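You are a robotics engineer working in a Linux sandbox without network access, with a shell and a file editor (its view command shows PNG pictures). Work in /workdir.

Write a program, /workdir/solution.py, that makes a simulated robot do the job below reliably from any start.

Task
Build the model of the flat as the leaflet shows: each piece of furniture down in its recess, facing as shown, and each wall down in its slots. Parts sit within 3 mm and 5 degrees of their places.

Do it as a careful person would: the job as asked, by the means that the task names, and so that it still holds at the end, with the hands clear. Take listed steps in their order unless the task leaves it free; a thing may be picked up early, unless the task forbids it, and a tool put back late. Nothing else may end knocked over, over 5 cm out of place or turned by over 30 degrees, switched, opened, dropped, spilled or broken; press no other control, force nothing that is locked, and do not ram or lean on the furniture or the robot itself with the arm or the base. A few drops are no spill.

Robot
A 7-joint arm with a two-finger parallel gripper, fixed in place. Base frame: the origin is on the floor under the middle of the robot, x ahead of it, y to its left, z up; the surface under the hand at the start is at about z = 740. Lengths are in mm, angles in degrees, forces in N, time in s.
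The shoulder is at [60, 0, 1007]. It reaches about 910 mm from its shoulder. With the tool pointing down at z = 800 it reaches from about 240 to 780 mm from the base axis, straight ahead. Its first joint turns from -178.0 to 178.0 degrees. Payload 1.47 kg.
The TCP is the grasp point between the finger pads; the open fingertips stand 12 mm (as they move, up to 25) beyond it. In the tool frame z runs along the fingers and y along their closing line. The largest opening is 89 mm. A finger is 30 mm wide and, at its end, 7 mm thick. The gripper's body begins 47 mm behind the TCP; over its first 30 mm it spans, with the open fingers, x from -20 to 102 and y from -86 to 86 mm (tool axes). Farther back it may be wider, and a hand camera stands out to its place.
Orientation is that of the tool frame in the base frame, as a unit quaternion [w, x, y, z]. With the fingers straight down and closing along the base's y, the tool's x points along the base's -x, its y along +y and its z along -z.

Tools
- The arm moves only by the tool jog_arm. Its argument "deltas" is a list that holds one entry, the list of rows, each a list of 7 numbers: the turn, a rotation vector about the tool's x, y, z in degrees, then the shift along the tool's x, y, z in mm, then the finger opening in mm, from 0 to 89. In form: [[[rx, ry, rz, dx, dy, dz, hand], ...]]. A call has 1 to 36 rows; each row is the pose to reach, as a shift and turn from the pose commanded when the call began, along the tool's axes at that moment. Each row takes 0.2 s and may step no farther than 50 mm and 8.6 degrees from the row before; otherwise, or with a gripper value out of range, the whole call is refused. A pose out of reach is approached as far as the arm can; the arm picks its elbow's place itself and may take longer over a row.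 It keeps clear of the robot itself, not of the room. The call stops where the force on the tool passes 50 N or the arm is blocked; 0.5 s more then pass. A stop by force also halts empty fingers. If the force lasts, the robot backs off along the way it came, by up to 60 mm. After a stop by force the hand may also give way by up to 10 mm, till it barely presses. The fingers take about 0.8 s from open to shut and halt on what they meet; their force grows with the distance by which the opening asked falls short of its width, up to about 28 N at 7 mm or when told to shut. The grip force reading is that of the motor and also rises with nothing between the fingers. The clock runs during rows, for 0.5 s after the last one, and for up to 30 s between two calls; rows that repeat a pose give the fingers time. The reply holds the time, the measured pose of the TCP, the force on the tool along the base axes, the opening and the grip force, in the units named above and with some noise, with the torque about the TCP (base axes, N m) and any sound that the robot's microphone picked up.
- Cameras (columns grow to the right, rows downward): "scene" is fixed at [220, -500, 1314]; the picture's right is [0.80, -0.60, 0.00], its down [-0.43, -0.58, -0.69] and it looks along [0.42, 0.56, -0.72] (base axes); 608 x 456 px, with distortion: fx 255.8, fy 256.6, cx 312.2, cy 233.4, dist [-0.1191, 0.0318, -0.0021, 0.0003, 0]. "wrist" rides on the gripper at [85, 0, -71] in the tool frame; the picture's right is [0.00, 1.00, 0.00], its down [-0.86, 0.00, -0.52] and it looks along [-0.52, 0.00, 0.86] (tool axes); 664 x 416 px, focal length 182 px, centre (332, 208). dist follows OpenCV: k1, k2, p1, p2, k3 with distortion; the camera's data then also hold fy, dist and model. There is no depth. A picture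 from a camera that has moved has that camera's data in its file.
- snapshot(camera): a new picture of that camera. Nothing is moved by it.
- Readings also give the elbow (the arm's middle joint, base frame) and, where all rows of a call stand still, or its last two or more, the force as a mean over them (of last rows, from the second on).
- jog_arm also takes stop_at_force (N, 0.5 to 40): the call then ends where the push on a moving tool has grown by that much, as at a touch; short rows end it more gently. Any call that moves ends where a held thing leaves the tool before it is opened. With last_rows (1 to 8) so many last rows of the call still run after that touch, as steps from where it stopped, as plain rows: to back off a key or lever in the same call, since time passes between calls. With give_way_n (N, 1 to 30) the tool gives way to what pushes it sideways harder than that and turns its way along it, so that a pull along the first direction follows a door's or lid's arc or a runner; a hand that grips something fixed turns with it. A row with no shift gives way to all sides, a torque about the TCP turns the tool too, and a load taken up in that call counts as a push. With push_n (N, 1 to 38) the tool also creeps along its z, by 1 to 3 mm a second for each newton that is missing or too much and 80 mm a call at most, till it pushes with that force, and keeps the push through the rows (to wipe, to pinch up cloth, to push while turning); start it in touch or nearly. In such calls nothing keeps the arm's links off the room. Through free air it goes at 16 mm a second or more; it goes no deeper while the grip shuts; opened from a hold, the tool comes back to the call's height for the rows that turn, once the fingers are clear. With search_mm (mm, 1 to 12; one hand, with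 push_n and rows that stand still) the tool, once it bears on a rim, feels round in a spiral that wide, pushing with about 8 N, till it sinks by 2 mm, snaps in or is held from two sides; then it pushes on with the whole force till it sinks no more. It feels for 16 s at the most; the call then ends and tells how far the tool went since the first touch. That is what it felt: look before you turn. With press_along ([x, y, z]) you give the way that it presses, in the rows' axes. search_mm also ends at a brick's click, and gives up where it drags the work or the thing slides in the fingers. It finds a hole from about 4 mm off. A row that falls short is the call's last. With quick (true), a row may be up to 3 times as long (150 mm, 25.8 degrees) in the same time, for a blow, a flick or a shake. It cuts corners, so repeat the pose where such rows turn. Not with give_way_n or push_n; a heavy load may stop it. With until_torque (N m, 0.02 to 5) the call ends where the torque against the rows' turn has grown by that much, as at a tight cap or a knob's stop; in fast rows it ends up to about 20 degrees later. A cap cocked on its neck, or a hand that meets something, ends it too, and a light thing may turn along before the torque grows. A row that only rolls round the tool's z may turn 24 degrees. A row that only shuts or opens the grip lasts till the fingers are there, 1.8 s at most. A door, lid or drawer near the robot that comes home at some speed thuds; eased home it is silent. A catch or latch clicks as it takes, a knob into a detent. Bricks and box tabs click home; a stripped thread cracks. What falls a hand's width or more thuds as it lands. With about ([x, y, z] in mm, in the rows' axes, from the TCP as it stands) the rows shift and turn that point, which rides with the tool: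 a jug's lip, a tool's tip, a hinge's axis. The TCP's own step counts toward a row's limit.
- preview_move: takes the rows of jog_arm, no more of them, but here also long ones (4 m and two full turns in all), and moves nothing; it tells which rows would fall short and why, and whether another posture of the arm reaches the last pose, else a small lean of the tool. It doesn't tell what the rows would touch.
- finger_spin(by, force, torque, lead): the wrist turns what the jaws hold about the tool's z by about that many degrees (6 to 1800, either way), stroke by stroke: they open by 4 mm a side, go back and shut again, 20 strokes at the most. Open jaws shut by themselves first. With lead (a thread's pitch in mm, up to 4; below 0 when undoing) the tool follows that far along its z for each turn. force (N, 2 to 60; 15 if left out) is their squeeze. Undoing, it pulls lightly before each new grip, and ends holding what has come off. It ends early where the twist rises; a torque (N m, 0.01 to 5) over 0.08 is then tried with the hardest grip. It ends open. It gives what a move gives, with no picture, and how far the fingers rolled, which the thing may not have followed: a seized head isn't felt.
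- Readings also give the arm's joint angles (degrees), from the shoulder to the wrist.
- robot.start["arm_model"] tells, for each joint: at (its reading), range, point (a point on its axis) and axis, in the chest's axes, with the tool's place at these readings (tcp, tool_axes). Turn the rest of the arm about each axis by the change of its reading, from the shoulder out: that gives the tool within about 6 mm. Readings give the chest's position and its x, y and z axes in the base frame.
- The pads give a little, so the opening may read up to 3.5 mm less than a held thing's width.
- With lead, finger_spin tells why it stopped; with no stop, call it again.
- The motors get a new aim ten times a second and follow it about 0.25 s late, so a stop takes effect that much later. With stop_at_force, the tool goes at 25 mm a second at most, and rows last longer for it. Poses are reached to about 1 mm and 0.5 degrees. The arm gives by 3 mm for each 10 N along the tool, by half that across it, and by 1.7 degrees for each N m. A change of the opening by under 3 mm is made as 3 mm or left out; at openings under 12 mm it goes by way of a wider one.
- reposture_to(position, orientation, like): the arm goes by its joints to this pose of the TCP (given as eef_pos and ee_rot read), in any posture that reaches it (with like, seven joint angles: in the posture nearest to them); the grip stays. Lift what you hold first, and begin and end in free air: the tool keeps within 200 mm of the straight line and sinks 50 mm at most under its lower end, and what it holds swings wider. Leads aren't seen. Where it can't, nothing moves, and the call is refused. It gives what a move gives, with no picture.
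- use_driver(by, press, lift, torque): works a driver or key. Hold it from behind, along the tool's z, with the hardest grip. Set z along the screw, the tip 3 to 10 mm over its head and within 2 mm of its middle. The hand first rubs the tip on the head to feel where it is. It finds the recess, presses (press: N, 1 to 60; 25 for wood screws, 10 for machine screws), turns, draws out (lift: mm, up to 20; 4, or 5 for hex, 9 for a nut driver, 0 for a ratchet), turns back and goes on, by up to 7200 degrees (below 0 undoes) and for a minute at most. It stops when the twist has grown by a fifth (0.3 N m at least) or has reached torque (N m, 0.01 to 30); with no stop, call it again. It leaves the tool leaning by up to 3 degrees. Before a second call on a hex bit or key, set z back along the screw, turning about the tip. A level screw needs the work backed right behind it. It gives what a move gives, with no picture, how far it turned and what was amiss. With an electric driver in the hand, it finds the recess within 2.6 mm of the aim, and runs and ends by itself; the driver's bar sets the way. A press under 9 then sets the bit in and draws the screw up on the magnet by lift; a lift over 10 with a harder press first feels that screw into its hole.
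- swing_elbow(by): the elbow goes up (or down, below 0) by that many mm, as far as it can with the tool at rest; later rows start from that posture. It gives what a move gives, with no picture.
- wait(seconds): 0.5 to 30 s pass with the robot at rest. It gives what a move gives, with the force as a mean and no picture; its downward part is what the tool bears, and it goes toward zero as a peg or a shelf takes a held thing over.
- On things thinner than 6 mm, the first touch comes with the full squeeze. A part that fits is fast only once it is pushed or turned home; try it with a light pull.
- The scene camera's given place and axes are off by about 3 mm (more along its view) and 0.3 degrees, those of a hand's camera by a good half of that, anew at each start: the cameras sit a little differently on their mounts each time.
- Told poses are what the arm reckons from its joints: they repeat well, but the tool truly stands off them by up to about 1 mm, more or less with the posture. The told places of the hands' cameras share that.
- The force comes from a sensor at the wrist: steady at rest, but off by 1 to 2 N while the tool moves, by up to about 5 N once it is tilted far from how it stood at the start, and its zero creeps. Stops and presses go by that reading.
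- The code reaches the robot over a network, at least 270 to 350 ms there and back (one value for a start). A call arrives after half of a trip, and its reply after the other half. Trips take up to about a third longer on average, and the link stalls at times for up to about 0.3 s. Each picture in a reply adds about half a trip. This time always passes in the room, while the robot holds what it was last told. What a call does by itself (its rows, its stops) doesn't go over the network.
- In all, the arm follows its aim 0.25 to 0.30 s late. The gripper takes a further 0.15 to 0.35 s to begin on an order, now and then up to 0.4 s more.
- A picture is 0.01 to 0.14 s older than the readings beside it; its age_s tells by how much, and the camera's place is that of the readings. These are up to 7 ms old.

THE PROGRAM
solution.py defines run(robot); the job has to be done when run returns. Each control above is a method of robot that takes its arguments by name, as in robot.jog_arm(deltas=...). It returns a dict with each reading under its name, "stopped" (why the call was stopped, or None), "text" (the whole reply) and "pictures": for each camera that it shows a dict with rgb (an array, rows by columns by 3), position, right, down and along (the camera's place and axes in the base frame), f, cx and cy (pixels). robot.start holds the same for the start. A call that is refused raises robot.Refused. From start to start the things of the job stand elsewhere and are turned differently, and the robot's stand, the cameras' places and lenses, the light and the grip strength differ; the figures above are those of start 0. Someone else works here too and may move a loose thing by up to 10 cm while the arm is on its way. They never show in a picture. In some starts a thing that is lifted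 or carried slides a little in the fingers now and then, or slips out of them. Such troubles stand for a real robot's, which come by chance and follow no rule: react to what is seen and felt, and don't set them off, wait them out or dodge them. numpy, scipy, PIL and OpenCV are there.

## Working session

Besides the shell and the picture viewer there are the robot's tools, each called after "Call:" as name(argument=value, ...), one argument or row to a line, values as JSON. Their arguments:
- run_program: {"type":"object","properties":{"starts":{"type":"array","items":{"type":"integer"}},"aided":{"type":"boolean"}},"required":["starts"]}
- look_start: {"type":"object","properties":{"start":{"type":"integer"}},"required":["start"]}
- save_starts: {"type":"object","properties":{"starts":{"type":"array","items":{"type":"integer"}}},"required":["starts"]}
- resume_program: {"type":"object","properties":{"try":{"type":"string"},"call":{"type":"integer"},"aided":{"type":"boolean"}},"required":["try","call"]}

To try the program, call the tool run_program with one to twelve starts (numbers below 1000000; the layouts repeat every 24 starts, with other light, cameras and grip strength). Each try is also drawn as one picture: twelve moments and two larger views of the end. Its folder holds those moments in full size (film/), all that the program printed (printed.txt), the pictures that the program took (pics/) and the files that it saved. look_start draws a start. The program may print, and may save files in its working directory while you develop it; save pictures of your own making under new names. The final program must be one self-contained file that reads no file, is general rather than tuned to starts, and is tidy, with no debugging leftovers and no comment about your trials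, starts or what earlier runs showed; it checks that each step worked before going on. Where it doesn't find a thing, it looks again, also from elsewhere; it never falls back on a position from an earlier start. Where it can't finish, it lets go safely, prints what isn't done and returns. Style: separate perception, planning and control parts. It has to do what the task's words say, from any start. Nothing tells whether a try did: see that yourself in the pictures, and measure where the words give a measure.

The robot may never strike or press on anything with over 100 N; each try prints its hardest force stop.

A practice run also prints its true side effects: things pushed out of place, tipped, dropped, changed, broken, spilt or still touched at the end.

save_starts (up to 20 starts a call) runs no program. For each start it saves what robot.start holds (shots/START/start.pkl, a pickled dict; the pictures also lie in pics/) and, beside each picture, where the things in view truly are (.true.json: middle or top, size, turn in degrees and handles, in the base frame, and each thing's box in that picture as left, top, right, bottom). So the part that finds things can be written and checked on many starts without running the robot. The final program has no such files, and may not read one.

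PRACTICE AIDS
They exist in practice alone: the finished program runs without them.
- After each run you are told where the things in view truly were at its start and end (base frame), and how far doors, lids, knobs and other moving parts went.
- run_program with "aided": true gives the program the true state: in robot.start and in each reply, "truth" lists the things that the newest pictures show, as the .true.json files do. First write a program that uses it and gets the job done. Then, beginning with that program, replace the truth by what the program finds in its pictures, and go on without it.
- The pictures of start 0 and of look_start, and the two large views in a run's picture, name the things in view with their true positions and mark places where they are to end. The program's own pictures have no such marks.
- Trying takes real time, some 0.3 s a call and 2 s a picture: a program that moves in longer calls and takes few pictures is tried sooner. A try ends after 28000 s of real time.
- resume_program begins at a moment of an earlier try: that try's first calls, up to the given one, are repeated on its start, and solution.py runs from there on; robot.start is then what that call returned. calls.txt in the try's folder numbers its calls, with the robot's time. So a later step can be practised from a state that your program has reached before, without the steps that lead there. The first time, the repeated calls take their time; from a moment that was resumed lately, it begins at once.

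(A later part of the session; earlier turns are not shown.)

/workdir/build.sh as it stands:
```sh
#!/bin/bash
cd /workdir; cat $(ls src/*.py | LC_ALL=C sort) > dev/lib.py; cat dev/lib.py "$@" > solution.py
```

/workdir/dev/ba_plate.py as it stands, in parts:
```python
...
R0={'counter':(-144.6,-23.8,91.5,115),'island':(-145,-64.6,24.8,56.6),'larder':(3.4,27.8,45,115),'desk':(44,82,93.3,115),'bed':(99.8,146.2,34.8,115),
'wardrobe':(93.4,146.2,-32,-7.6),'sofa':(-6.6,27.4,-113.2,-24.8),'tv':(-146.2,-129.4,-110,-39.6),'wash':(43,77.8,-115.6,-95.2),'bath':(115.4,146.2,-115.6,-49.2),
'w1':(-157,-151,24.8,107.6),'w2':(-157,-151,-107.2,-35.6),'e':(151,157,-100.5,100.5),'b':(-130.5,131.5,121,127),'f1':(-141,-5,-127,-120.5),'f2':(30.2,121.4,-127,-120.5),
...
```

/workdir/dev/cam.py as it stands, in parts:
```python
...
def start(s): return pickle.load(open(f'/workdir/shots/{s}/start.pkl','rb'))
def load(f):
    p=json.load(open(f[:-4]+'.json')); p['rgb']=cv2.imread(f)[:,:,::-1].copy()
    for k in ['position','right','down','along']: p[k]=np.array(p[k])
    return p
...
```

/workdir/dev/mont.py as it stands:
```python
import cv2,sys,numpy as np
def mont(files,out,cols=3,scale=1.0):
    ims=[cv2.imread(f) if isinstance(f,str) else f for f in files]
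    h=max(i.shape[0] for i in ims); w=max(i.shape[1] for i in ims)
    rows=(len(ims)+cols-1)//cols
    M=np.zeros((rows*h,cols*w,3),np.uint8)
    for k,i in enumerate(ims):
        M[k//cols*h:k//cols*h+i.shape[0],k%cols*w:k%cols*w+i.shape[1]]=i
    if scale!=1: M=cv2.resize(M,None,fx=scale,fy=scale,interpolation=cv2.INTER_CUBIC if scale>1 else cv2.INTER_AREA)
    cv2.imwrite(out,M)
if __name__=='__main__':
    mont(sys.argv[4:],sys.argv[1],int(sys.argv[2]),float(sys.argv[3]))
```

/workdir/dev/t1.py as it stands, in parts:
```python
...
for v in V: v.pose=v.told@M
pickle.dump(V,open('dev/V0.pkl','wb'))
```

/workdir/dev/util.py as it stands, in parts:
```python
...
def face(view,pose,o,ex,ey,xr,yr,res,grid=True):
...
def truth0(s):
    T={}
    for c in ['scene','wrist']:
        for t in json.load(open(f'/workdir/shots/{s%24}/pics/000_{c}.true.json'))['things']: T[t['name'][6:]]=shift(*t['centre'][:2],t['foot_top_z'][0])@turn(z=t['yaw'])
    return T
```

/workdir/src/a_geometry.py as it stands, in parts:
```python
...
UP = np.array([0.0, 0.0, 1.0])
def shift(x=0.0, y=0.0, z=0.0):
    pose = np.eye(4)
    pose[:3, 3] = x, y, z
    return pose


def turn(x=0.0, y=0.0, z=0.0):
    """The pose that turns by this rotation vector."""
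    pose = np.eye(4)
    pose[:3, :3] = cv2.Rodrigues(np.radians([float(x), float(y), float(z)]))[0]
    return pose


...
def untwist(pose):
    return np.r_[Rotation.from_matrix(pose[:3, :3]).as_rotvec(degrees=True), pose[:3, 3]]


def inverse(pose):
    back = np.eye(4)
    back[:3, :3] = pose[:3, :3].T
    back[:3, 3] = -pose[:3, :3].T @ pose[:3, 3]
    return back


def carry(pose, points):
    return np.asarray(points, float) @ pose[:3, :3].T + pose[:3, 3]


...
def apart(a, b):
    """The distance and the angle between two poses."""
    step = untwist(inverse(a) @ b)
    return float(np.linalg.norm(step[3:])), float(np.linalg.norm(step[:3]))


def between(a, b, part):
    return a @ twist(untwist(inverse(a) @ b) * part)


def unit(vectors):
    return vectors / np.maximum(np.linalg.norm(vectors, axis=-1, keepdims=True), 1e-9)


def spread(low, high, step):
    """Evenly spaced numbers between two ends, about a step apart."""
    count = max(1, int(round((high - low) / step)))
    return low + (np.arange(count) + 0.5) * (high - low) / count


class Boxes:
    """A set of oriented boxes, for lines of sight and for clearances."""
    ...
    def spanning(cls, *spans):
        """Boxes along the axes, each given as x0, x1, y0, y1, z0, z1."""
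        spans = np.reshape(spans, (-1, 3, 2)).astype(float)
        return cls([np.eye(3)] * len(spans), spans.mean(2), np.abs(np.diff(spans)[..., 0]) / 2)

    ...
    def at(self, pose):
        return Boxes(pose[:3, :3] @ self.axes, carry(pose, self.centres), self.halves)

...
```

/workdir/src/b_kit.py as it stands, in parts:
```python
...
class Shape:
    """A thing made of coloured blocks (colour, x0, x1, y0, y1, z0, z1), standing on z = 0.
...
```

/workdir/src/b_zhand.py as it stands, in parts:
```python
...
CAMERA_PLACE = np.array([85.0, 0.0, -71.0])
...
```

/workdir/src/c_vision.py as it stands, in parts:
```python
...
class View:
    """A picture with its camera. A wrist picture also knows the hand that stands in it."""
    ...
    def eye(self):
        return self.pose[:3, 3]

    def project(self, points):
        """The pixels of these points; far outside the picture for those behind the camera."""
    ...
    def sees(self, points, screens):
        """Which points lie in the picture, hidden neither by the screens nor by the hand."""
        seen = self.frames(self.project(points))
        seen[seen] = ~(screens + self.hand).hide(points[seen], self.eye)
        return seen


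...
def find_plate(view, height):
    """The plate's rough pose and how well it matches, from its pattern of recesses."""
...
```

```bash
cd /workdir && cat > dev/meas.py <<'EOF'
from util import *
V=pickle.load(open('dev/V0.pkl','rb'))
T=truth0(0)
S={'sofa':(88,34,34),'coffee table':(28,28,23),'tv unit':(70,16,50),'bed':(46,80,40),'bathtub':(66,30,28),'washstand':(34,20,40),'desk':(38,22,50),'kitchen island':(80,32,42),'kitchen counter':(120,24,42),'larder':(70,24,86),'wardrobe':(52,24,82)}
H={n:Boxes.spanning((-s[0]/2,s[0]/2,-s[1]/2,s[1]/2,0,s[2])).at(T[n]) for n,s in S.items()}
def best(n,pt,nrm,k=0,ext=None):
    sc=[]
    others=sum((H[m] for m in S if m!=n),Boxes())
    for v in V:
        p=carry(T[n],[pt]); d=v.eye-p[0]; nn=T[n][:3,:3]@nrm
        pts=carry(T[n],np.array(pt)+np.array(ext))
        ok=v.sees(pts,others).mean()
        u=v.project(np.r_[p,p+np.cross(nn,[.3,.5,.81])*0+T[n][:3,:3]@np.roll(nrm,1),p+T[n][:3,:3]@np.roll(nrm,2)])
        sv=np.linalg.svd(u[1:]-u[0],compute_uv=False)
        sc.append(ok**3*sv[1]*(d@nn>0))
    o=np.argsort(sc)[::-1]
    return V[o[k]],sc[o[k]]
def sheet(n,ztop=None,res=0.2):
    x,y,z=S[n]; ims=[]
    for nrm,ex,w,off in [((0,-1,0),(1,0,0),x,y/2),((0,1,0),(-1,0,0),x,y/2),((1,0,0),(0,1,0),y,x/2),((-1,0,0),(0,-1,0),y,x/2)]:
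        nrm=np.array(nrm,float); ex=np.array(ex,float)
        v,s=best(n,nrm*off+[0,0,z/2],nrm,ext=[a*ex*w/2+[0,0,b*z/2] for a in(-1,0,1) for b in (-1,0,1)])
        im=face(v,T[n],nrm*off,ex,(0,0,1),(-w/2-6,w/2+6),(-6,z+8),res)
        cv2.putText(im,f'{nrm.astype(int)} {s:.2f}',(2,12),0,.4,(0,255,255)); ims.append(im)
    for zt in ztop or [z]:
        v,s=best(n,[0,0,zt],np.array([0,0,1.]),ext=[[a*x/2,b*y/2,0] for a in(-1,0,1) for b in (-1,0,1)])
        im=face(v,T[n],(0,0,zt),(1,0,0),(0,1,0),(-x/2-6,x/2+6),(-y/2-6,y/2+6),res)
        cv2.putText(im,f'top {zt} {s:.2f}',(2,12),0,.4,(0,255,255)); ims.append(im)
    return ims
def pack(ims,W=1500):
    rows=[[]];w=0
    for i in ims:
        if w+i.shape[1]>W: rows.append([]);w=0
        rows[-1].append(i);w+=i.shape[1]+4
    out=[]
    for r in rows:
        h=max(i.shape[0] for i in r); R=np.zeros((h+4,W,3),np.uint8);x=0
        for i in r: R[:i.shape[0],x:x+i.shape[1]]=i;x+=i.shape[1]+4
        out.append(R)
    return np.concatenate(out)
if __name__=='__main__':
    cv2.imwrite('dev/m1.png',pack(sheet('sofa',[22,29,34])+sheet('bed',[18,26,30,40])))
    cv2.imwrite('dev/m2.png',pack(sheet('tv unit',[25,50])+sheet('desk',[36,50])+sheet('washstand')))
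    cv2.imwrite('dev/m3.png',pack(sheet('kitchen island')+sheet('kitchen counter')+sheet('bathtub')))
    cv2.imwrite('dev/m4.png',pack(sheet('larder')+sheet('wardrobe')))
EOF
python3 dev/meas.py
```

```text
(no output)
```

View /workdir/dev/m1.png

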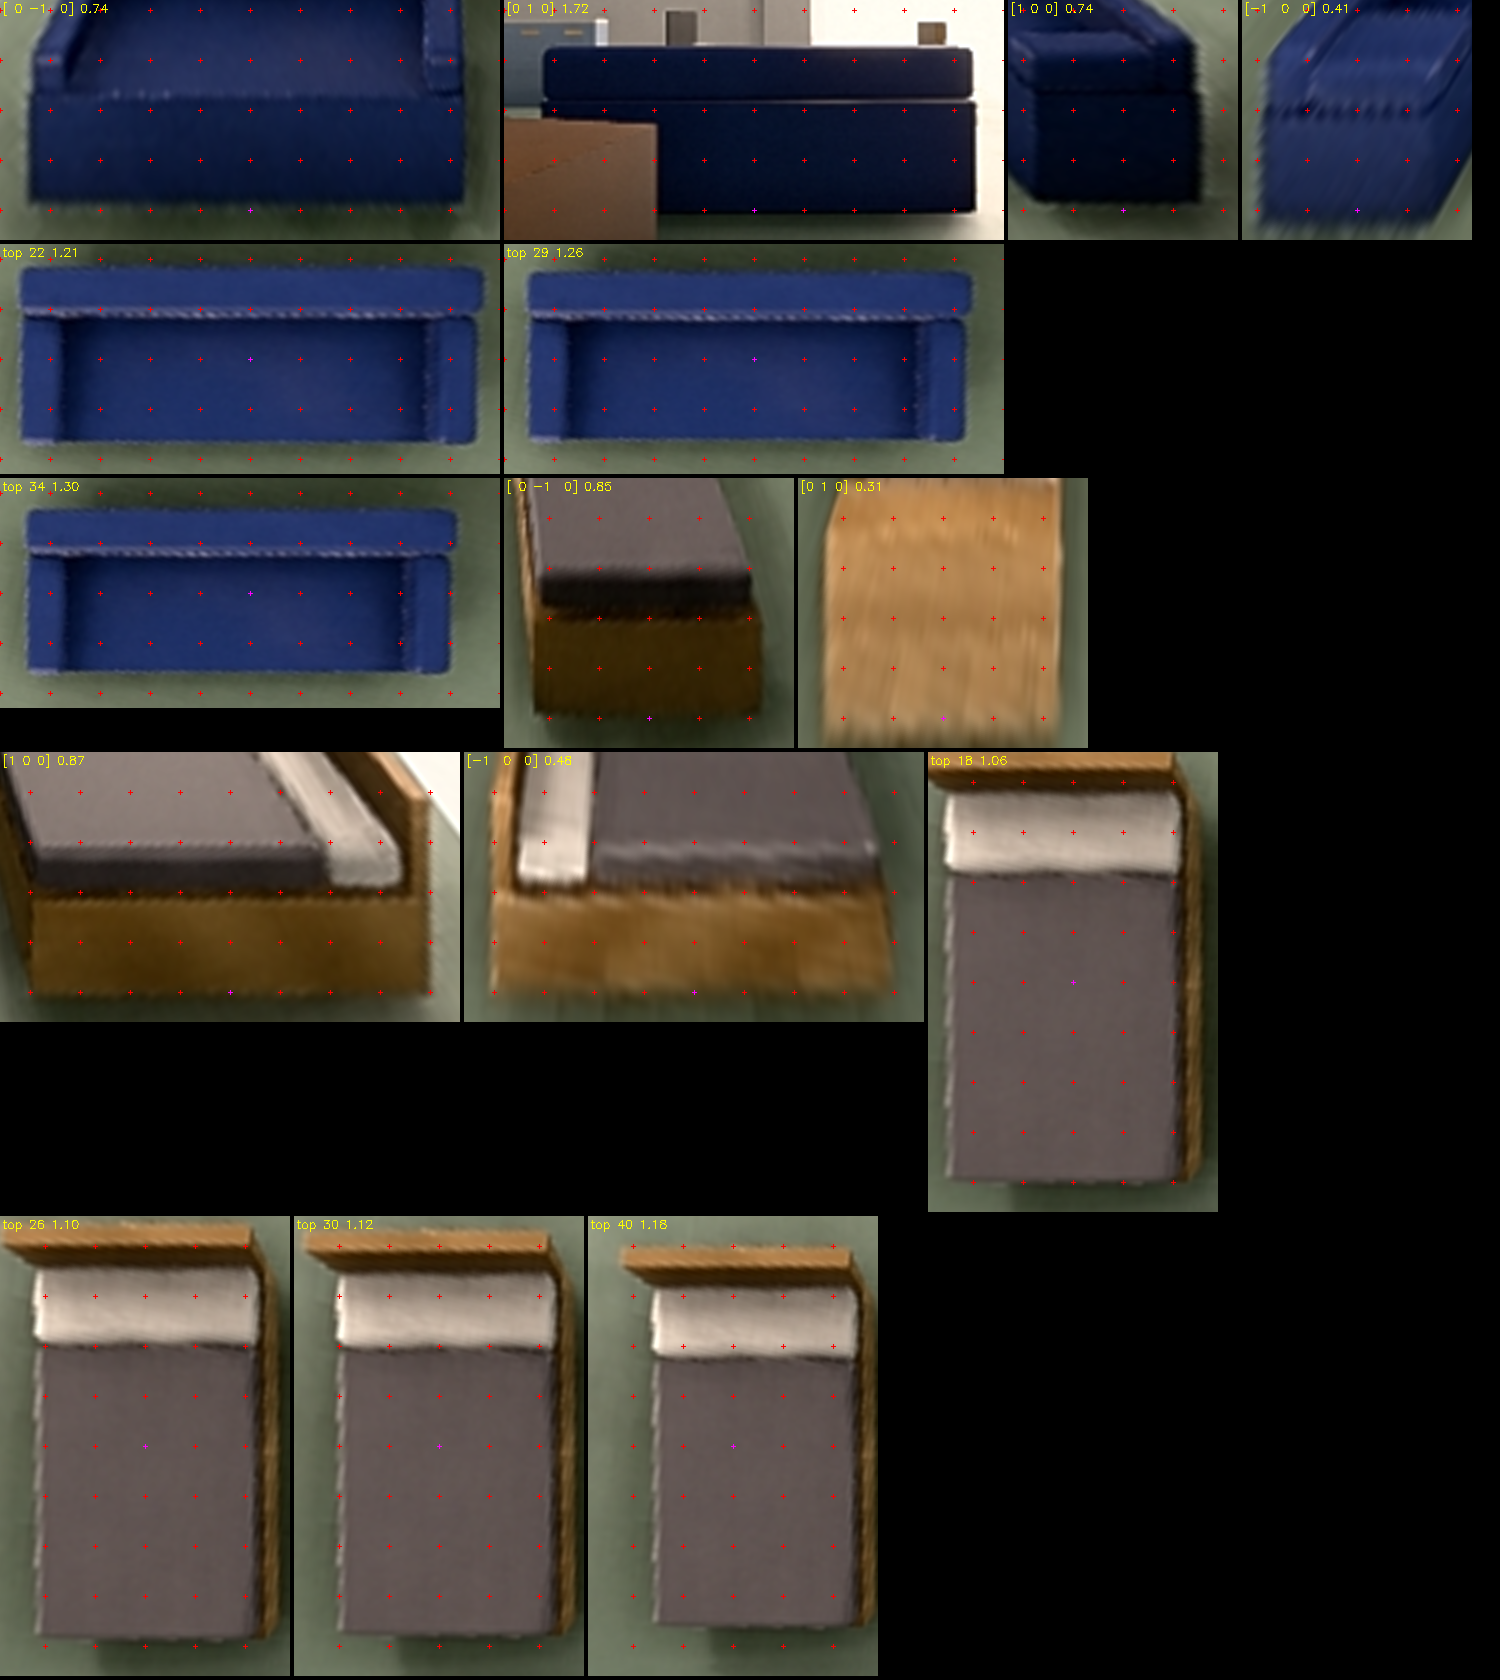

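View /workdir/dev/m2.png

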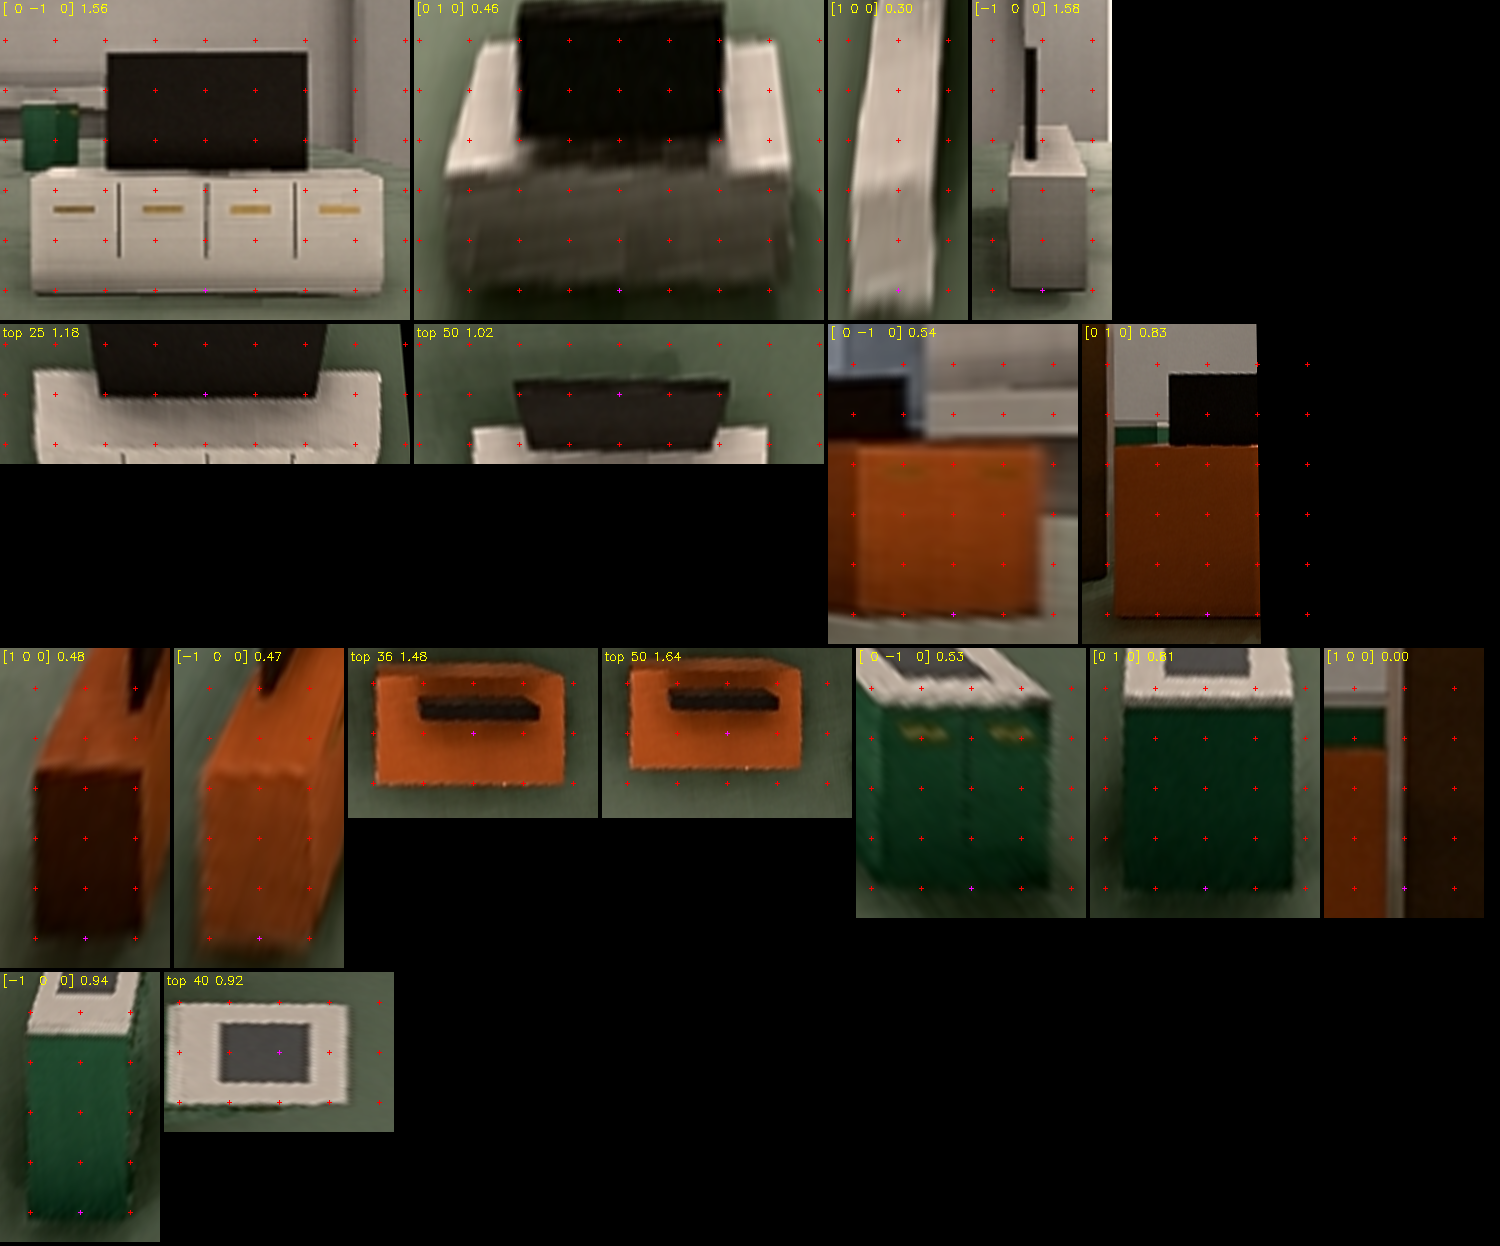

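View /workdir/dev/m3.png

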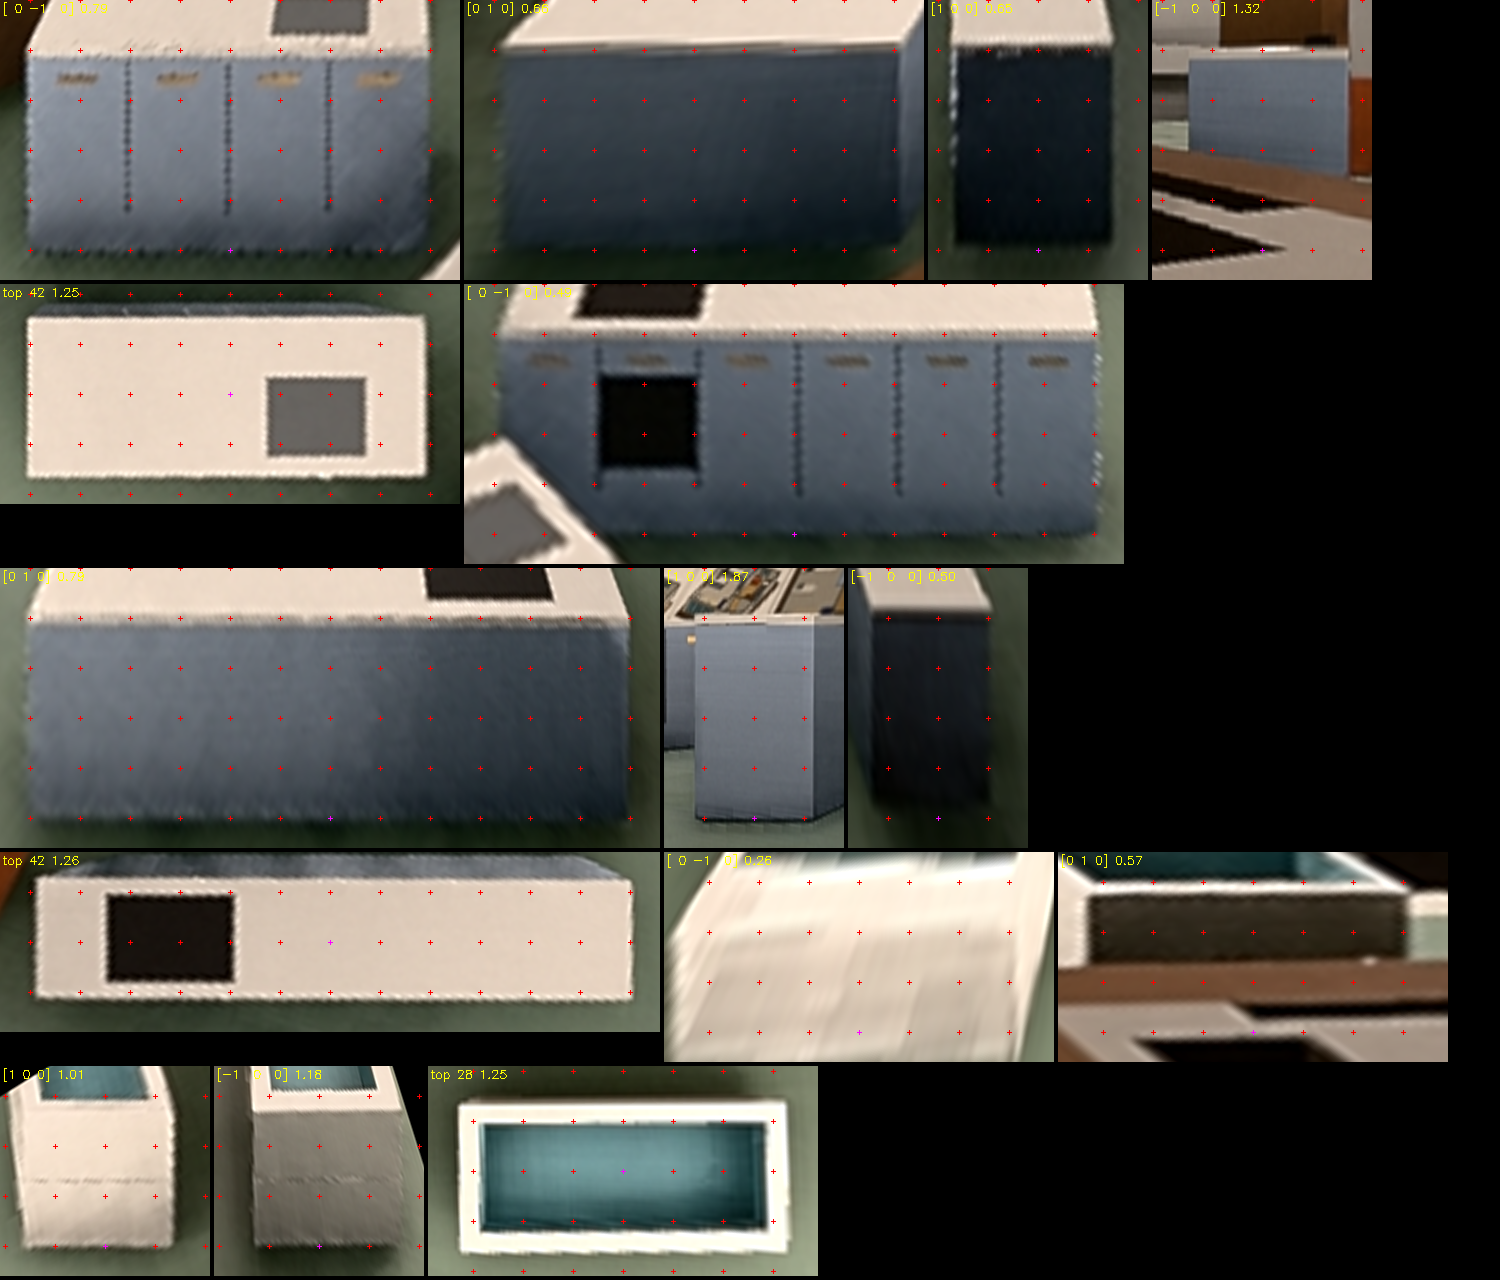

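View /workdir/dev/m4.png

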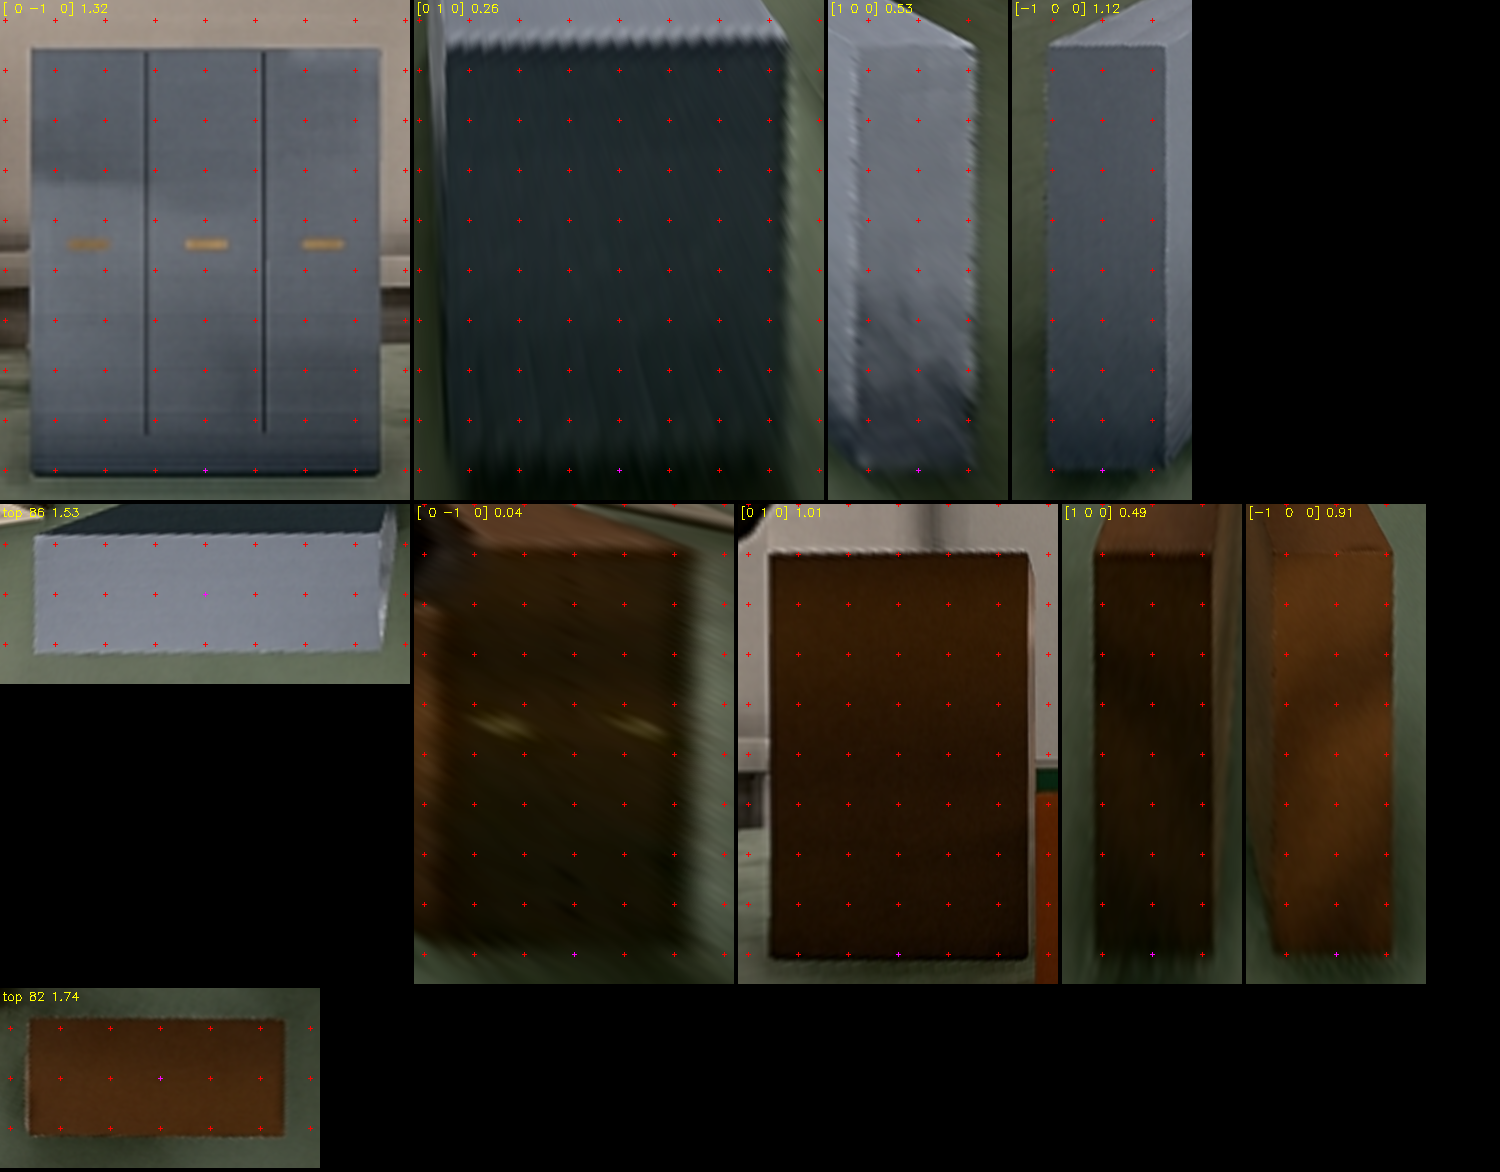

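```bash
cd /workdir && python3 -c "
import json,collections
n=collections.Counter()
for s in range(24):
  for c in ['scene','wrist']:
    d=json.load(open(f'shots/{s}/pics/000_{c}.true.json'))
    for t in d['things']:
        n[t['name']]+=1
        if not t['name'].startswith('model') or 'base' in t['name']: print(s,c,t)
print(n)
"; grep -h -i -B1 -A1 "command" runs/00[89]_start0/printed.txt | cut -c1-600 | head -30; python3 -c "
import pickle
s=pickle.load(open('/workdir/shots/0/start.pkl','rb'))
print({k:v for k,v in s.items() if k not in('pictures',)})"
```

```text
Counter({'model sofa': 48, 'model coffee table': 48, 'model tv unit': 48, 'model bed': 48, 'model bathtub': 48, 'model washstand': 48, 'model desk': 48, 'model kitchen island': 48, 'model kitchen counter': 48, 'model larder': 48, 'model wardrobe': 48, 'model long inner wall': 48, 'model short inner wall': 48, 'model entrance wall': 48, 'model side wall': 48, 'model back wall': 48})
go [360 300 775] -> [359.9 300.2 774.4] err [-0.1  0.2 -0.6] rot [-0.06  0.41  0.1 ] None [] 10.0 [14.6, 14.3, 29.2, 137.9, -13.4, 30.6, 104.6]
touch 89 89.0 [359.3, 299.6, 752.2] [-0.7, -0.1, 1.6] stopped in row 1: the force on the tool changed by as much as was asked; the commanded pose now lies on the row's line, as far along as the tool got [359.3, 299.5, 752.3] [-0.6, 0.5, 1.0]
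time: 12.1
--
chest axes: [[1.0, 0.0, 0.0], [0.0, 1.0, 0.0], [0.0, 0.0, 1.0]]
stopped in row 1: the force on the tool changed by as much as was asked; the commanded pose now lies on the row's line, as far along as the tool got
go [360 300 800] -> [360.  299.8 799.5] err [ 0.  -0.2 -0.5] rot [-0.06  0.15 -0.05] None [] 14.7 [13.7, 9.9, 30.8, 137.9, -9.0, 34.0, 101.5]
--
go [360 300 775] -> [360.7 300.3 774.4] err [ 0.7  0.3 -0.6] rot [-0.01  0.26 -0.05] None [] 18.2 [15.1, 14.3, 28.7, 138.0, -13.4, 30.3, 104.7]
touch 70 70.1 [360.5, 300.3, 758.5] [-0.4, 0.1, 0.7] stopped in row 1: the force on the tool changed by as much as was asked; the commanded pose now lies on the row's line, as far along as the tool got [360.7, 300.3, 758.5] [-0.2, 0.1, 0.5]
go [360 300 800] -> [360.1 299.5 800.4] err [ 0.1 -0.5  0.4] rot [ 0.16 -0.2  -0.05] None [] 22.6 [13.9, 9.5, 30.5, 138.3, -8.7, 33.6, 101.3]
--
go [360 300 775] -> [359.7 299.5 774.5] err [-0.3 -0.5 -0.5] rot [-0.21  0.1   0.1 ] None [] 25.9 [15.5, 14.0, 28.4, 138.2, -13.4, 30.3, 104.8]
touch 55 55.0 [359.8, 300.2, 761.8] [0.1, 0.6, 0.9] stopped in row 1: the force on the tool changed by as much as was asked; the commanded pose now lies on the row's line, as far along as the tool got [359.8, 299.7, 761.8] [0.0, 0.2, 0.7]
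go [360 300 800] -> [359.5 299.  799.7] err [-0.5 -1.  -0.3] rot [-0.15 -0.06  0.1 ] None [] 30.0 [14.3, 9.6, 30.2, 138.2, -8.9, 34.0, 101.5]
--
go [360 300 775] -> [360.2 299.7 775. ] err [ 0.2 -0.3  0. ] rot [ 0.06 -0.15 -0.05] None [] 33.5 [15.7, 13.9, 28.2, 138.3, -13.1, 30.0, 104.6]
touch 46 46.1 [360.3, 300.7, 763.2] [-0.2, 0.6, 0.5] stopped in row 1: the force on the tool changed by as much as was asked; the commanded pose now lies on the row's line, as far along as the tool got [360.4, 300.3, 763.2] [-0.2, 0.4, 0.4]
go [360 300 800] -> [360.1 299.3 800. ] err [ 0.1 -0.7  0. ] rot [ 0.06 -0.15 -0.05] None [] 37.5 [14.5, 9.5, 30.0, 138.2, -8.6, 33.7, 101.2]
--
go [360 300 775] -> [359.8 300.2 774.7] err [-0.2  0.2 -0.3] rot [-0.16  0.2  -0.05] None [] 40.9 [16.0, 14.0, 28.0, 138.1, -12.9, 30.3, 104.5]
touch 34 33.9 [359.4, 300.6, 764.5] [-0.4, 0.0, 0.7] stopped in row 1: the force on the tool changed by as much as was asked; the commanded pose now lies on the row's line, as far along as the tool got [359.5, 300.5, 764.5] [-0.3, 0.2, 0.3]
go [360 300 800] -> [359.9 299.6 800. ] err [-0.1 -0.4  0. ] rot [ 0.26  0.01 -0.16] None [] 44.8 [14.6, 9.5, 29.8, 138.2, -8.2, 33.7, 101.1]
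--
go [360 300 775] -> [359.8 300.6 774.2] err [-0.2  0.6 -0.8] rot [ 0.05  0.1  -0.05] None [] 48.2 [16.2, 14.0, 27.7, 138.2, -12.8, 30.0, 104.4]
touch 24 24.0 [360.5, 301.2, 765.1] [-0.1, -0.2, 1.2] stopped in row 1: the force on the tool changed by as much as was asked; the commanded pose now lies on the row's line, as far along as the tool got [361.3, 300.2, 765.2] [0.1, 0.1, 0.1]
go [360 300 800] -> [359.8 299.2 800. ] err [-0.2 -0.8  0. ] rot [ 0.26  0.01 -0.16] None [] 52.3 [14.9, 9.4, 29.5, 138.3, -8.1, 33.7, 101.0]
--
go [360 300 775] -> [359.4 299.9 774.7] err [-0.6 -0.1 -0.3] rot [ 0.1  -0.05  0.35] None [] 55.7 [16.3, 13.8, 27.6, 138.5, -12.7, 29.8, 103.9]
touch 16 16.0 [360.5, 300.4, 765.1] [0.2, 0.0, 0.4] stopped in row 1: the force on the tool changed by as much as was asked; the commanded pose now lies on the row's line, as far along as the tool got [360.4, 300.3, 765.1] [0.3, 0.2, 0.0]
{'stopped': None, 'text': 'time: 0.0\neef_pos: [427.4, 300.8, 1091.8]\nee_rot: [0.0, 0.0, 1.0, 0.0]\nforce: [0.0, 0.0, 0.0]\ntorque: [0.0, 0.0, 0.0]\nopening: 89.0\ngripper_force: 0.0\njoint angles: [39.1, -0.5, 0.2, 97.0, 0.0, 83.6, -140.7]\nelbow: [98.9, 32.0, 1299.9]\nchest position: [0.1, 0.1, 1007.0]\nchest axes: [[1.0, 0.0, 0.0], [0.0, 1.0, 0.0], [0.0, 0.0, 1.0]]', 'time': 0.0, 'eef_pos': [427.4, 300.8, 1091.8], 'ee_rot': [0.0, 0.0, 1.0, 0.0], 'force': [0.0, 0.0, 0.0], 'torque': [0.0, 0.0, 0.0], 'opening': 89.0, 'gripper_force': 0.0, 'joint angles': [39.1, -0.5, 0.2, 97.0, 0.0, 83.6, -140.7], 'elbow': [98.9, 32.0, 1299.9], 'chest position': [0.1, 0.1, 1007.0], 'chest axes': [[1.0, 0.0, 0.0], [0.0, 1.0, 0.0], [0.0, 0.0, 1.0]], 'arm_model': {'at': [39.05, -0.5, 0.25, 96.99, -0.01, 83.56, -140.72], 'range': [[-175.0, 175.0], [-116.0, 118.0], [-175.0, 175.0], [-3.0, 181.0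], [-175.0, 175.0], [-95.0, 178.0], [-175.0, 175.0]], 'point': [[60.0, 0.0, 0.0], [60.0, 0.0, 0.0], [58.0, -1.6, 293.0], [98.6, 31.6, 293.4], [368.7, 252.7, 331.8], [368.7, 252.7, 331.8], [427.5, 300.8, 234.7]], 'axis': [[0.0, 0.0, 1.0], [-0.6301, 0.7765, 0.0], [-0.0068, -0.0055, 1.0], [-0.6334, 0.7738, 0.0], [0.7689, 0.6293, -0.113], [-0.6334, 0.7738, -0.0002], [-0.0006, -0.0007, -1.0]], 'slides': [False, False, False, False, False, False, False], 'tcp': [427.4, 300.7, 84.9], 'tool_axes': [[-1.0, -0.0005, 0.0006], [-0.0005, 1.0, -0.0007], [-0.0006, -0.0007, -1.0]]}}
```

```bash
cd /workdir && cat > src/b_parts.py <<'EOF'


class Drum(Shape):
    """An upright cylinder with a top of another colour."""

    def __init__(self, radius, height, side, top, step=3.0):
        super().__init__([(top, -radius, radius, -radius, radius, 0, height)])
        stave = Boxes.spanning((-0.96 * radius, 0.96 * radius, -radius / 4, radius / 4, 0, height))
        self.blocks = sum((stave.at(turn(z=yaw)) for yaw in range(0, 180, 30)), Boxes())
        angles = spread(0, 2 * np.pi, step / radius)
        ring = np.c_[np.cos(angles), np.sin(angles), 0 * angles]
        self.edge_points = np.r_[radius * ring + height * UP, (radius - 0.4) * ring + 0.5 * UP]
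        self.edge_ways = np.cross(UP, np.r_[ring, ring])
        self.edge_light = np.zeros_like(self.edge_ways)
        lid = self.face_points[self.face_normals[:, 2] > 0]
        lid = lid[np.hypot(lid[:, 0], lid[:, 1]) < radius - 1]
        levels = spread(0, height - 2, step)
        self.face_points = np.concatenate([lid] + [radius * ring + z * UP for z in levels])
        self.face_normals = np.concatenate([[UP] * len(lid)] + [ring] * len(levels))
        self.face_colours = np.array([top] * len(lid) + [side] * len(ring) * len(levels))


def cabinet(colour, length, depth, height, worktop=0.0, more=(), paint=()):
    x, y = length / 2, depth / 2
    blocks = [(colour, -x, x, -y, y, 0, height - worktop)]
    if worktop:
        blocks.append(("white", -x, x, -y, y, height - worktop, height))
    return Shape([*blocks, *more], paint)


def wall(length, tabs, holes=()):
    """A wall from its tabs (x0, x1) and its doors and windows (x0, x1, z0, z1)."""
    blocks, x = [("white", x0, x1, -3, 3, 0, TAB) for x0, x1 in tabs], -length / 2
    for x0, x1, z0, z1 in [*holes, (length / 2, length / 2, TAB, 100)]:
        blocks.append(("white", x, x0, -3, 3, TAB, 100))
        blocks += [("white", x0, x1, -3, 3, low, high) for low, high in [(TAB, z0), (z1, 100)]
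                   if high > low]
        x = x1
    return Shape(blocks, [("black", -length / 2, length / 2, -3, 3, 99.5, 100)], step=5.0)


@dataclass(eq=False)
class Part:
    """A part of the kit, and where it belongs on the plate."""
    name: str
    shape: Shape
    place: tuple
    turns: tuple = (0,)
    handles: tuple = ()
    is_wall: bool = False

    @property
    def depth(self):
        """How far it stands in the plate."""
        return TAB if self.is_wall else RECESS_DEPTH

    def seats(self):
        """The poses on the plate in which it faces as shown."""
        x, y, yaw = self.place
        return [shift(x, y, -self.depth) @ turn(z=yaw + more) for more in self.turns]


TAB = 12.0
RECESS_DEPTH = 7.0
PARTS = [
    Part("kitchen counter", cabinet("blue", 120, 24, 41.4, 2, paint=[
        ("black", -45, -19, -9, 9, 41, 41.4), ("black", -40, -20, -12, -11, 13, 32)]), (-85, 103, 0)),
    Part("kitchen island", cabinet("blue", 80, 32, 41.4, 2, paint=[
        ("grey", 8, 28, -12, 4, 41, 41.4)]), (-105, 40, 180)),
    Part("tv unit", cabinet("white", 70, 16, 24, more=[("black", -21, 21, 1.3, 3.7, 26, 50)]),
         (-137, -75, 90)),
    Part("coffee table", Drum(14, 23, "yellow", "white"), (-65, -70, 0), tuple(range(0, 360, 15))),
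    Part("sofa", cabinet("navy", 88, 34, 22, more=[
        ("navy", -43.5, 43.5, 9, 17, 22, 34), ("navy", -43.5, -36.5, -17, 9, 22, 29.5),
        ("navy", 36.5, 43.5, -17, 9, 22, 29.5)]), (10, -69, -90)),
    Part("desk", cabinet("orange", 38, 22, 34.5, more=[("black", -11, 11, 4, 6.5, 35, 50)]),
         (62, 104, 0)),
    Part("washstand", cabinet("green", 34, 20, 39.4, 2, paint=[("grey", -9, 9, -6, 6, 39, 39.4)]),
         (60, -105, 180), handles=((-8.5, 31), (8.5, 31))),
    Part("bathtub", Shape([
        ("white", -33, 33, -15, 15, 0, 14), ("white", -33, 33, -15, -11, 14, 28),
        ("white", -33, 33, 11, 15, 14, 28), ("white", -33, -29, -11, 11, 14, 28),
        ("white", 29, 33, -11, 11, 14, 28)], [("teal", -29.5, 29.5, -11.5, 11.5, 13, 27.5)]),
         (130, -82, 90), (0, 180)),
    Part("bed", cabinet("oak", 46, 80, 20, more=[
        ("oak", -23, 23, 37, 40, 20, 40), ("grey", -21.5, 21.5, -38.5, 20.5, 20, 27),
        ("white", -21.5, 21.5, 20.5, 35, 20, 26)]), (122, 75, 0)),
    Part("wardrobe", cabinet("brown", 52, 24, 82), (119, -20, 180), handles=((-13, 46.5), (13, 46.5))),
    Part("larder", cabinet("blue", 70, 24, 86), (15, 80, -90),
         handles=((-23.3, 46), (0, 46), (23.3, 46))),
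    Part("long inner wall", wall(238, [(-107, -8), (46, 107)], [(0, 38, TAB, 90)]),
         (35, 0, 90), is_wall=True),
    Part("short inner wall", wall(110, [(-53, -43), (1, 47)], [(-39, -7, TAB, 90)]),
         (94, -40, 0), is_wall=True),
    Part("entrance wall", wall(238, [(-107, -36), (24, 107)], [(-28, 16, TAB, 90)]),
         (-153, 0, 90), is_wall=True),
    Part("side wall", wall(238, [(-100, 100)], [(-24, 24, 50, 85)]), (153, 0, 90), (0, 180), is_wall=True),
    Part("balcony wall", wall(312, [(-140, -5), (30, 120)], [(-136, 15, 20, 85)]),
         (0, -123, 0), is_wall=True),
    Part("back wall", wall(312, [(-130, 130)], [(-110, -60, 50, 85), (65, 115, 50, 85)]),
         (0, 123, 0), is_wall=True),
]
EOF
cat > src/e_planning.py <<'EOF'


# ======================================================================================
# Planning: reach, routes and places to look from
# ======================================================================================

SHOULDER = np.array([60.0, 0.0, 1007.0])


def wrap(angle):
    return (angle + 180) % 360 - 180


def tool_pose(position, bearing, tilt=0.0):
    """The hand pointing down with its camera toward `bearing`, then tilted so that the
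    fingers point that way too."""
    return shift(*position) @ turn(z=bearing) @ turn(x=180) @ turn(y=tilt)


def polar(tool):
    """A hand pose as the arm feels it: azimuth, radius, height, roll (0 with the camera
    outward), and tilts about the hand's y and x."""
    offset = tool[:3, 3] - SHOULDER
    azimuth = np.degrees(np.arctan2(offset[1], offset[0]))
    bearing, sway, tilt = Rotation.from_matrix(tool[:3, :3] * [1, -1, -1]).as_euler("ZXY", degrees=True)
    return np.array([azimuth, np.hypot(*offset[:2]), tool[2, 3], wrap(bearing - azimuth), -tilt, sway])


def from_polar(numbers):
    azimuth, radius, height, roll, tilt, sway = numbers
    position = [*(SHOULDER[:2] + radius * turn(z=azimuth)[:2, 0]), height]
    return tool_pose(position, azimuth + roll) @ turn(x=sway) @ turn(y=tilt)


def reach_margin(tool):
    """How many mm the arm has to spare at this pose, stretched out or folded up."""
    along = tool[:3, 2]
    flange = tool[:3, 3] - 247 * along - SHOULDER
    wrist = flange - 76 * unit(flange - (flange @ along) * along)
    return float(min(640 - np.linalg.norm(wrist), np.hypot(*wrist[:2]) - 90))


def line(start, goal, step=45.0, swing=8.0):
    """Poses from start to goal, straight and evenly spaced."""
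    distance, angle = apart(start, goal)
    count = max(1, int(np.ceil(max(distance / step, angle / swing))))
    return [between(start, goal, (k + 1) / count) for k in range(count)]


def arc(start, goal, roll):
    """Poses from start to goal round the shoulder, without rolling past the wrist's stop."""
    first, last = polar(start), polar(goal)
    first[3] = roll
    count = max(2, int(np.abs(last - first)[[0, 3, 4]].sum() / 20))
    stops = [start] + [from_polar(first + (last - first) * k / count) for k in range(1, count)] + [goal]
    return [pose for a, b in zip(stops, stops[1:]) for pose in line(a, b)]


def lookouts(point, distances, tilts, offs=(19.0,)):
    """Hand poses from which the point lies well in the wrist camera's picture."""
    for bearing, tilt, distance, off in itertools.product(range(0, 360, 15), tilts, distances, offs):
        ahead = CAMERA_PLACE + distance * turn(y=-off)[:3, 2]
        yield tool_pose(point, bearing, tilt) @ shift(*-ahead)
EOF
cat > src/f_control.py <<'EOF'


# ======================================================================================
# Control
# ======================================================================================

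class Arm:
    """The arm's controls, in terms of poses in the base frame."""

    def __init__(self, robot):
        self.robot = robot
        self.mount = np.eye(4)
        self._note(robot.start)
        self.aim, self.ask = self.pose, self.opening

    def _note(self, reply):
        w, x, y, z = reply["ee_rot"]
        self.pose = shift(*reply["eef_pos"])
        self.pose[:3, :3] = Rotation.from_quat([x, y, z, w]).as_matrix()
        self.opening, self.force = reply["opening"], np.array(reply["force"], float)
        self.torque = np.array(reply["torque"], float)
        self.joints = np.array(reply["joint angles"], float)
        self.stopped, self.text = reply["stopped"], reply["text"]

    @property
    def roll(self):
        """The hand's roll, counted on past half a turn where the wrist has come that way."""
        roll = polar(self.pose)[3]
        return min((roll - 360, roll, roll + 360), key=lambda r: abs(r + self.joints[6]))

    def follow(self, poses, hold=0, **guards):
        """Runs through closely spaced poses. Tells whether it got to the last one."""
        poses = list(poses) + [poses[-1]] * hold
        while poses:
            steps = [untwist(inverse(self.aim) @ pose) for pose in poses[:36]]
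            count = next((k for k, step in enumerate(steps) if np.linalg.norm(step[:3]) > 150), len(steps))
            rows = [[*map(float, step), float(self.ask)] for step in steps[:count]]
            self._note(self.robot.jog_arm(deltas=[rows], **guards))
            if self.stopped:
                self.aim = self.pose
                return False
            self.aim, poses = poses[count - 1], poses[count:]
        return True

    def look(self, camera="wrist"):
        reply = self.robot.snapshot(camera=camera)
        self._note(reply)
        if camera == "scene":
            return View(reply["pictures"][camera])
        view = View(reply["pictures"][camera], self.pose, self.opening)
        view.pose = view.told @ self.mount
        return view

    def reposture(self, goal):
        """Goes to the pose by the joints, elbow up."""
        azimuth, _, _, roll, _, _ = polar(goal)
        x, y, z, w = map(float, Rotation.from_matrix(goal[:3, :3]).as_quat())
        try:
            self._note(self.robot.reposture_to(
                position=[float(v) for v in goal[:3, 3]], orientation=[w, x, y, z],
                like=[float(azimuth), 10.0, 0.0, 100.0, 0.0, 70.0, float(-roll)]))
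        except self.robot.Refused:
            return False
        self.aim = self.pose
        return not self.stopped
EOF
cat > dev/x_survey.py <<'EOF'


def run(robot):
    np.set_printoptions(precision=1, suppress=True, linewidth=200)
    arm = Arm(robot)
    match, plate = find_plate(View(robot.start["pictures"]["scene"]), 766)
    print("plate", round(match, 2), untwist(plate), "start", polar(arm.pose), arm.joints, arm.roll)
    home = polar(arm.pose); home[3] = np.clip(home[3], -150, 150); home[1] = min(home[1], 420); home[2] = max(home[2], 1050); home[4:] = 0
    print(arm.reposture(from_polar(home)), polar(arm.pose), arm.joints)
    for x, y, dist, want, tilt0 in [(-320, 30, 330, -70, 15), (-320, 30, 330, 70, 0), (0, 0, 290, 120, 10), (0, 0, 250, 0, 25), (0, 0, 290, -120, 10), (120, 220, 300, -60, 25), (300, 130, 300, -30, 20),
                             (480, 130, 300, 0, 20), (480, -100, 300, 0, 20), (290, -100, 300, 30, 20)]:
        point = carry(plate, [x, y, 0])
        def cost(t):
            p = polar(t); q = carry(inverse(plate), t[:3, 3])
            return abs(p[3] - want) / 30 + abs(p[4] - tilt0) / 10 + 100 * (reach_margin(t) < 10) + 100 * (q[1] > 190 and q[0] < 280) + 100 * (q[2] < 130)
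        goal = min(lookouts(point, [dist], [0, 10, 20, 30, 40, 50, 60, 70]), key=cost)
        ok = arm.follow(arc(arm.aim, goal, arm.roll), hold=2)
        arm.look()
        print(x, y, ok, round(cost(goal), 1), polar(goal), np.array(apart(goal, arm.pose)), arm.joints, arm.stopped)
EOF
./build.sh dev/x_survey.py && cd dev && python3 -c "
from util import *
t=tool_pose([400,100,900],70,20)
print(polar(t), untwist(inverse(from_polar(polar(t)))@t), t)
t=t@turn(x=5);print(polar(t), untwist(inverse(from_polar(polar(t)))@t))
"
```

```text
[ 16.39 354.4  900.    53.61  20.    -0.  ] [ 0. -0.  0.  0.  0.  0.] [[  0.32   0.94   0.12 400.  ]
 [  0.88  -0.34   0.32 100.  ]
 [  0.34   0.    -0.94 900.  ]
 [  0.     0.     0.     1.  ]]
[ 16.39 354.4  900.    55.32  20.07   4.7 ] [ 0.  0. -0.  0.  0.  0.]
```

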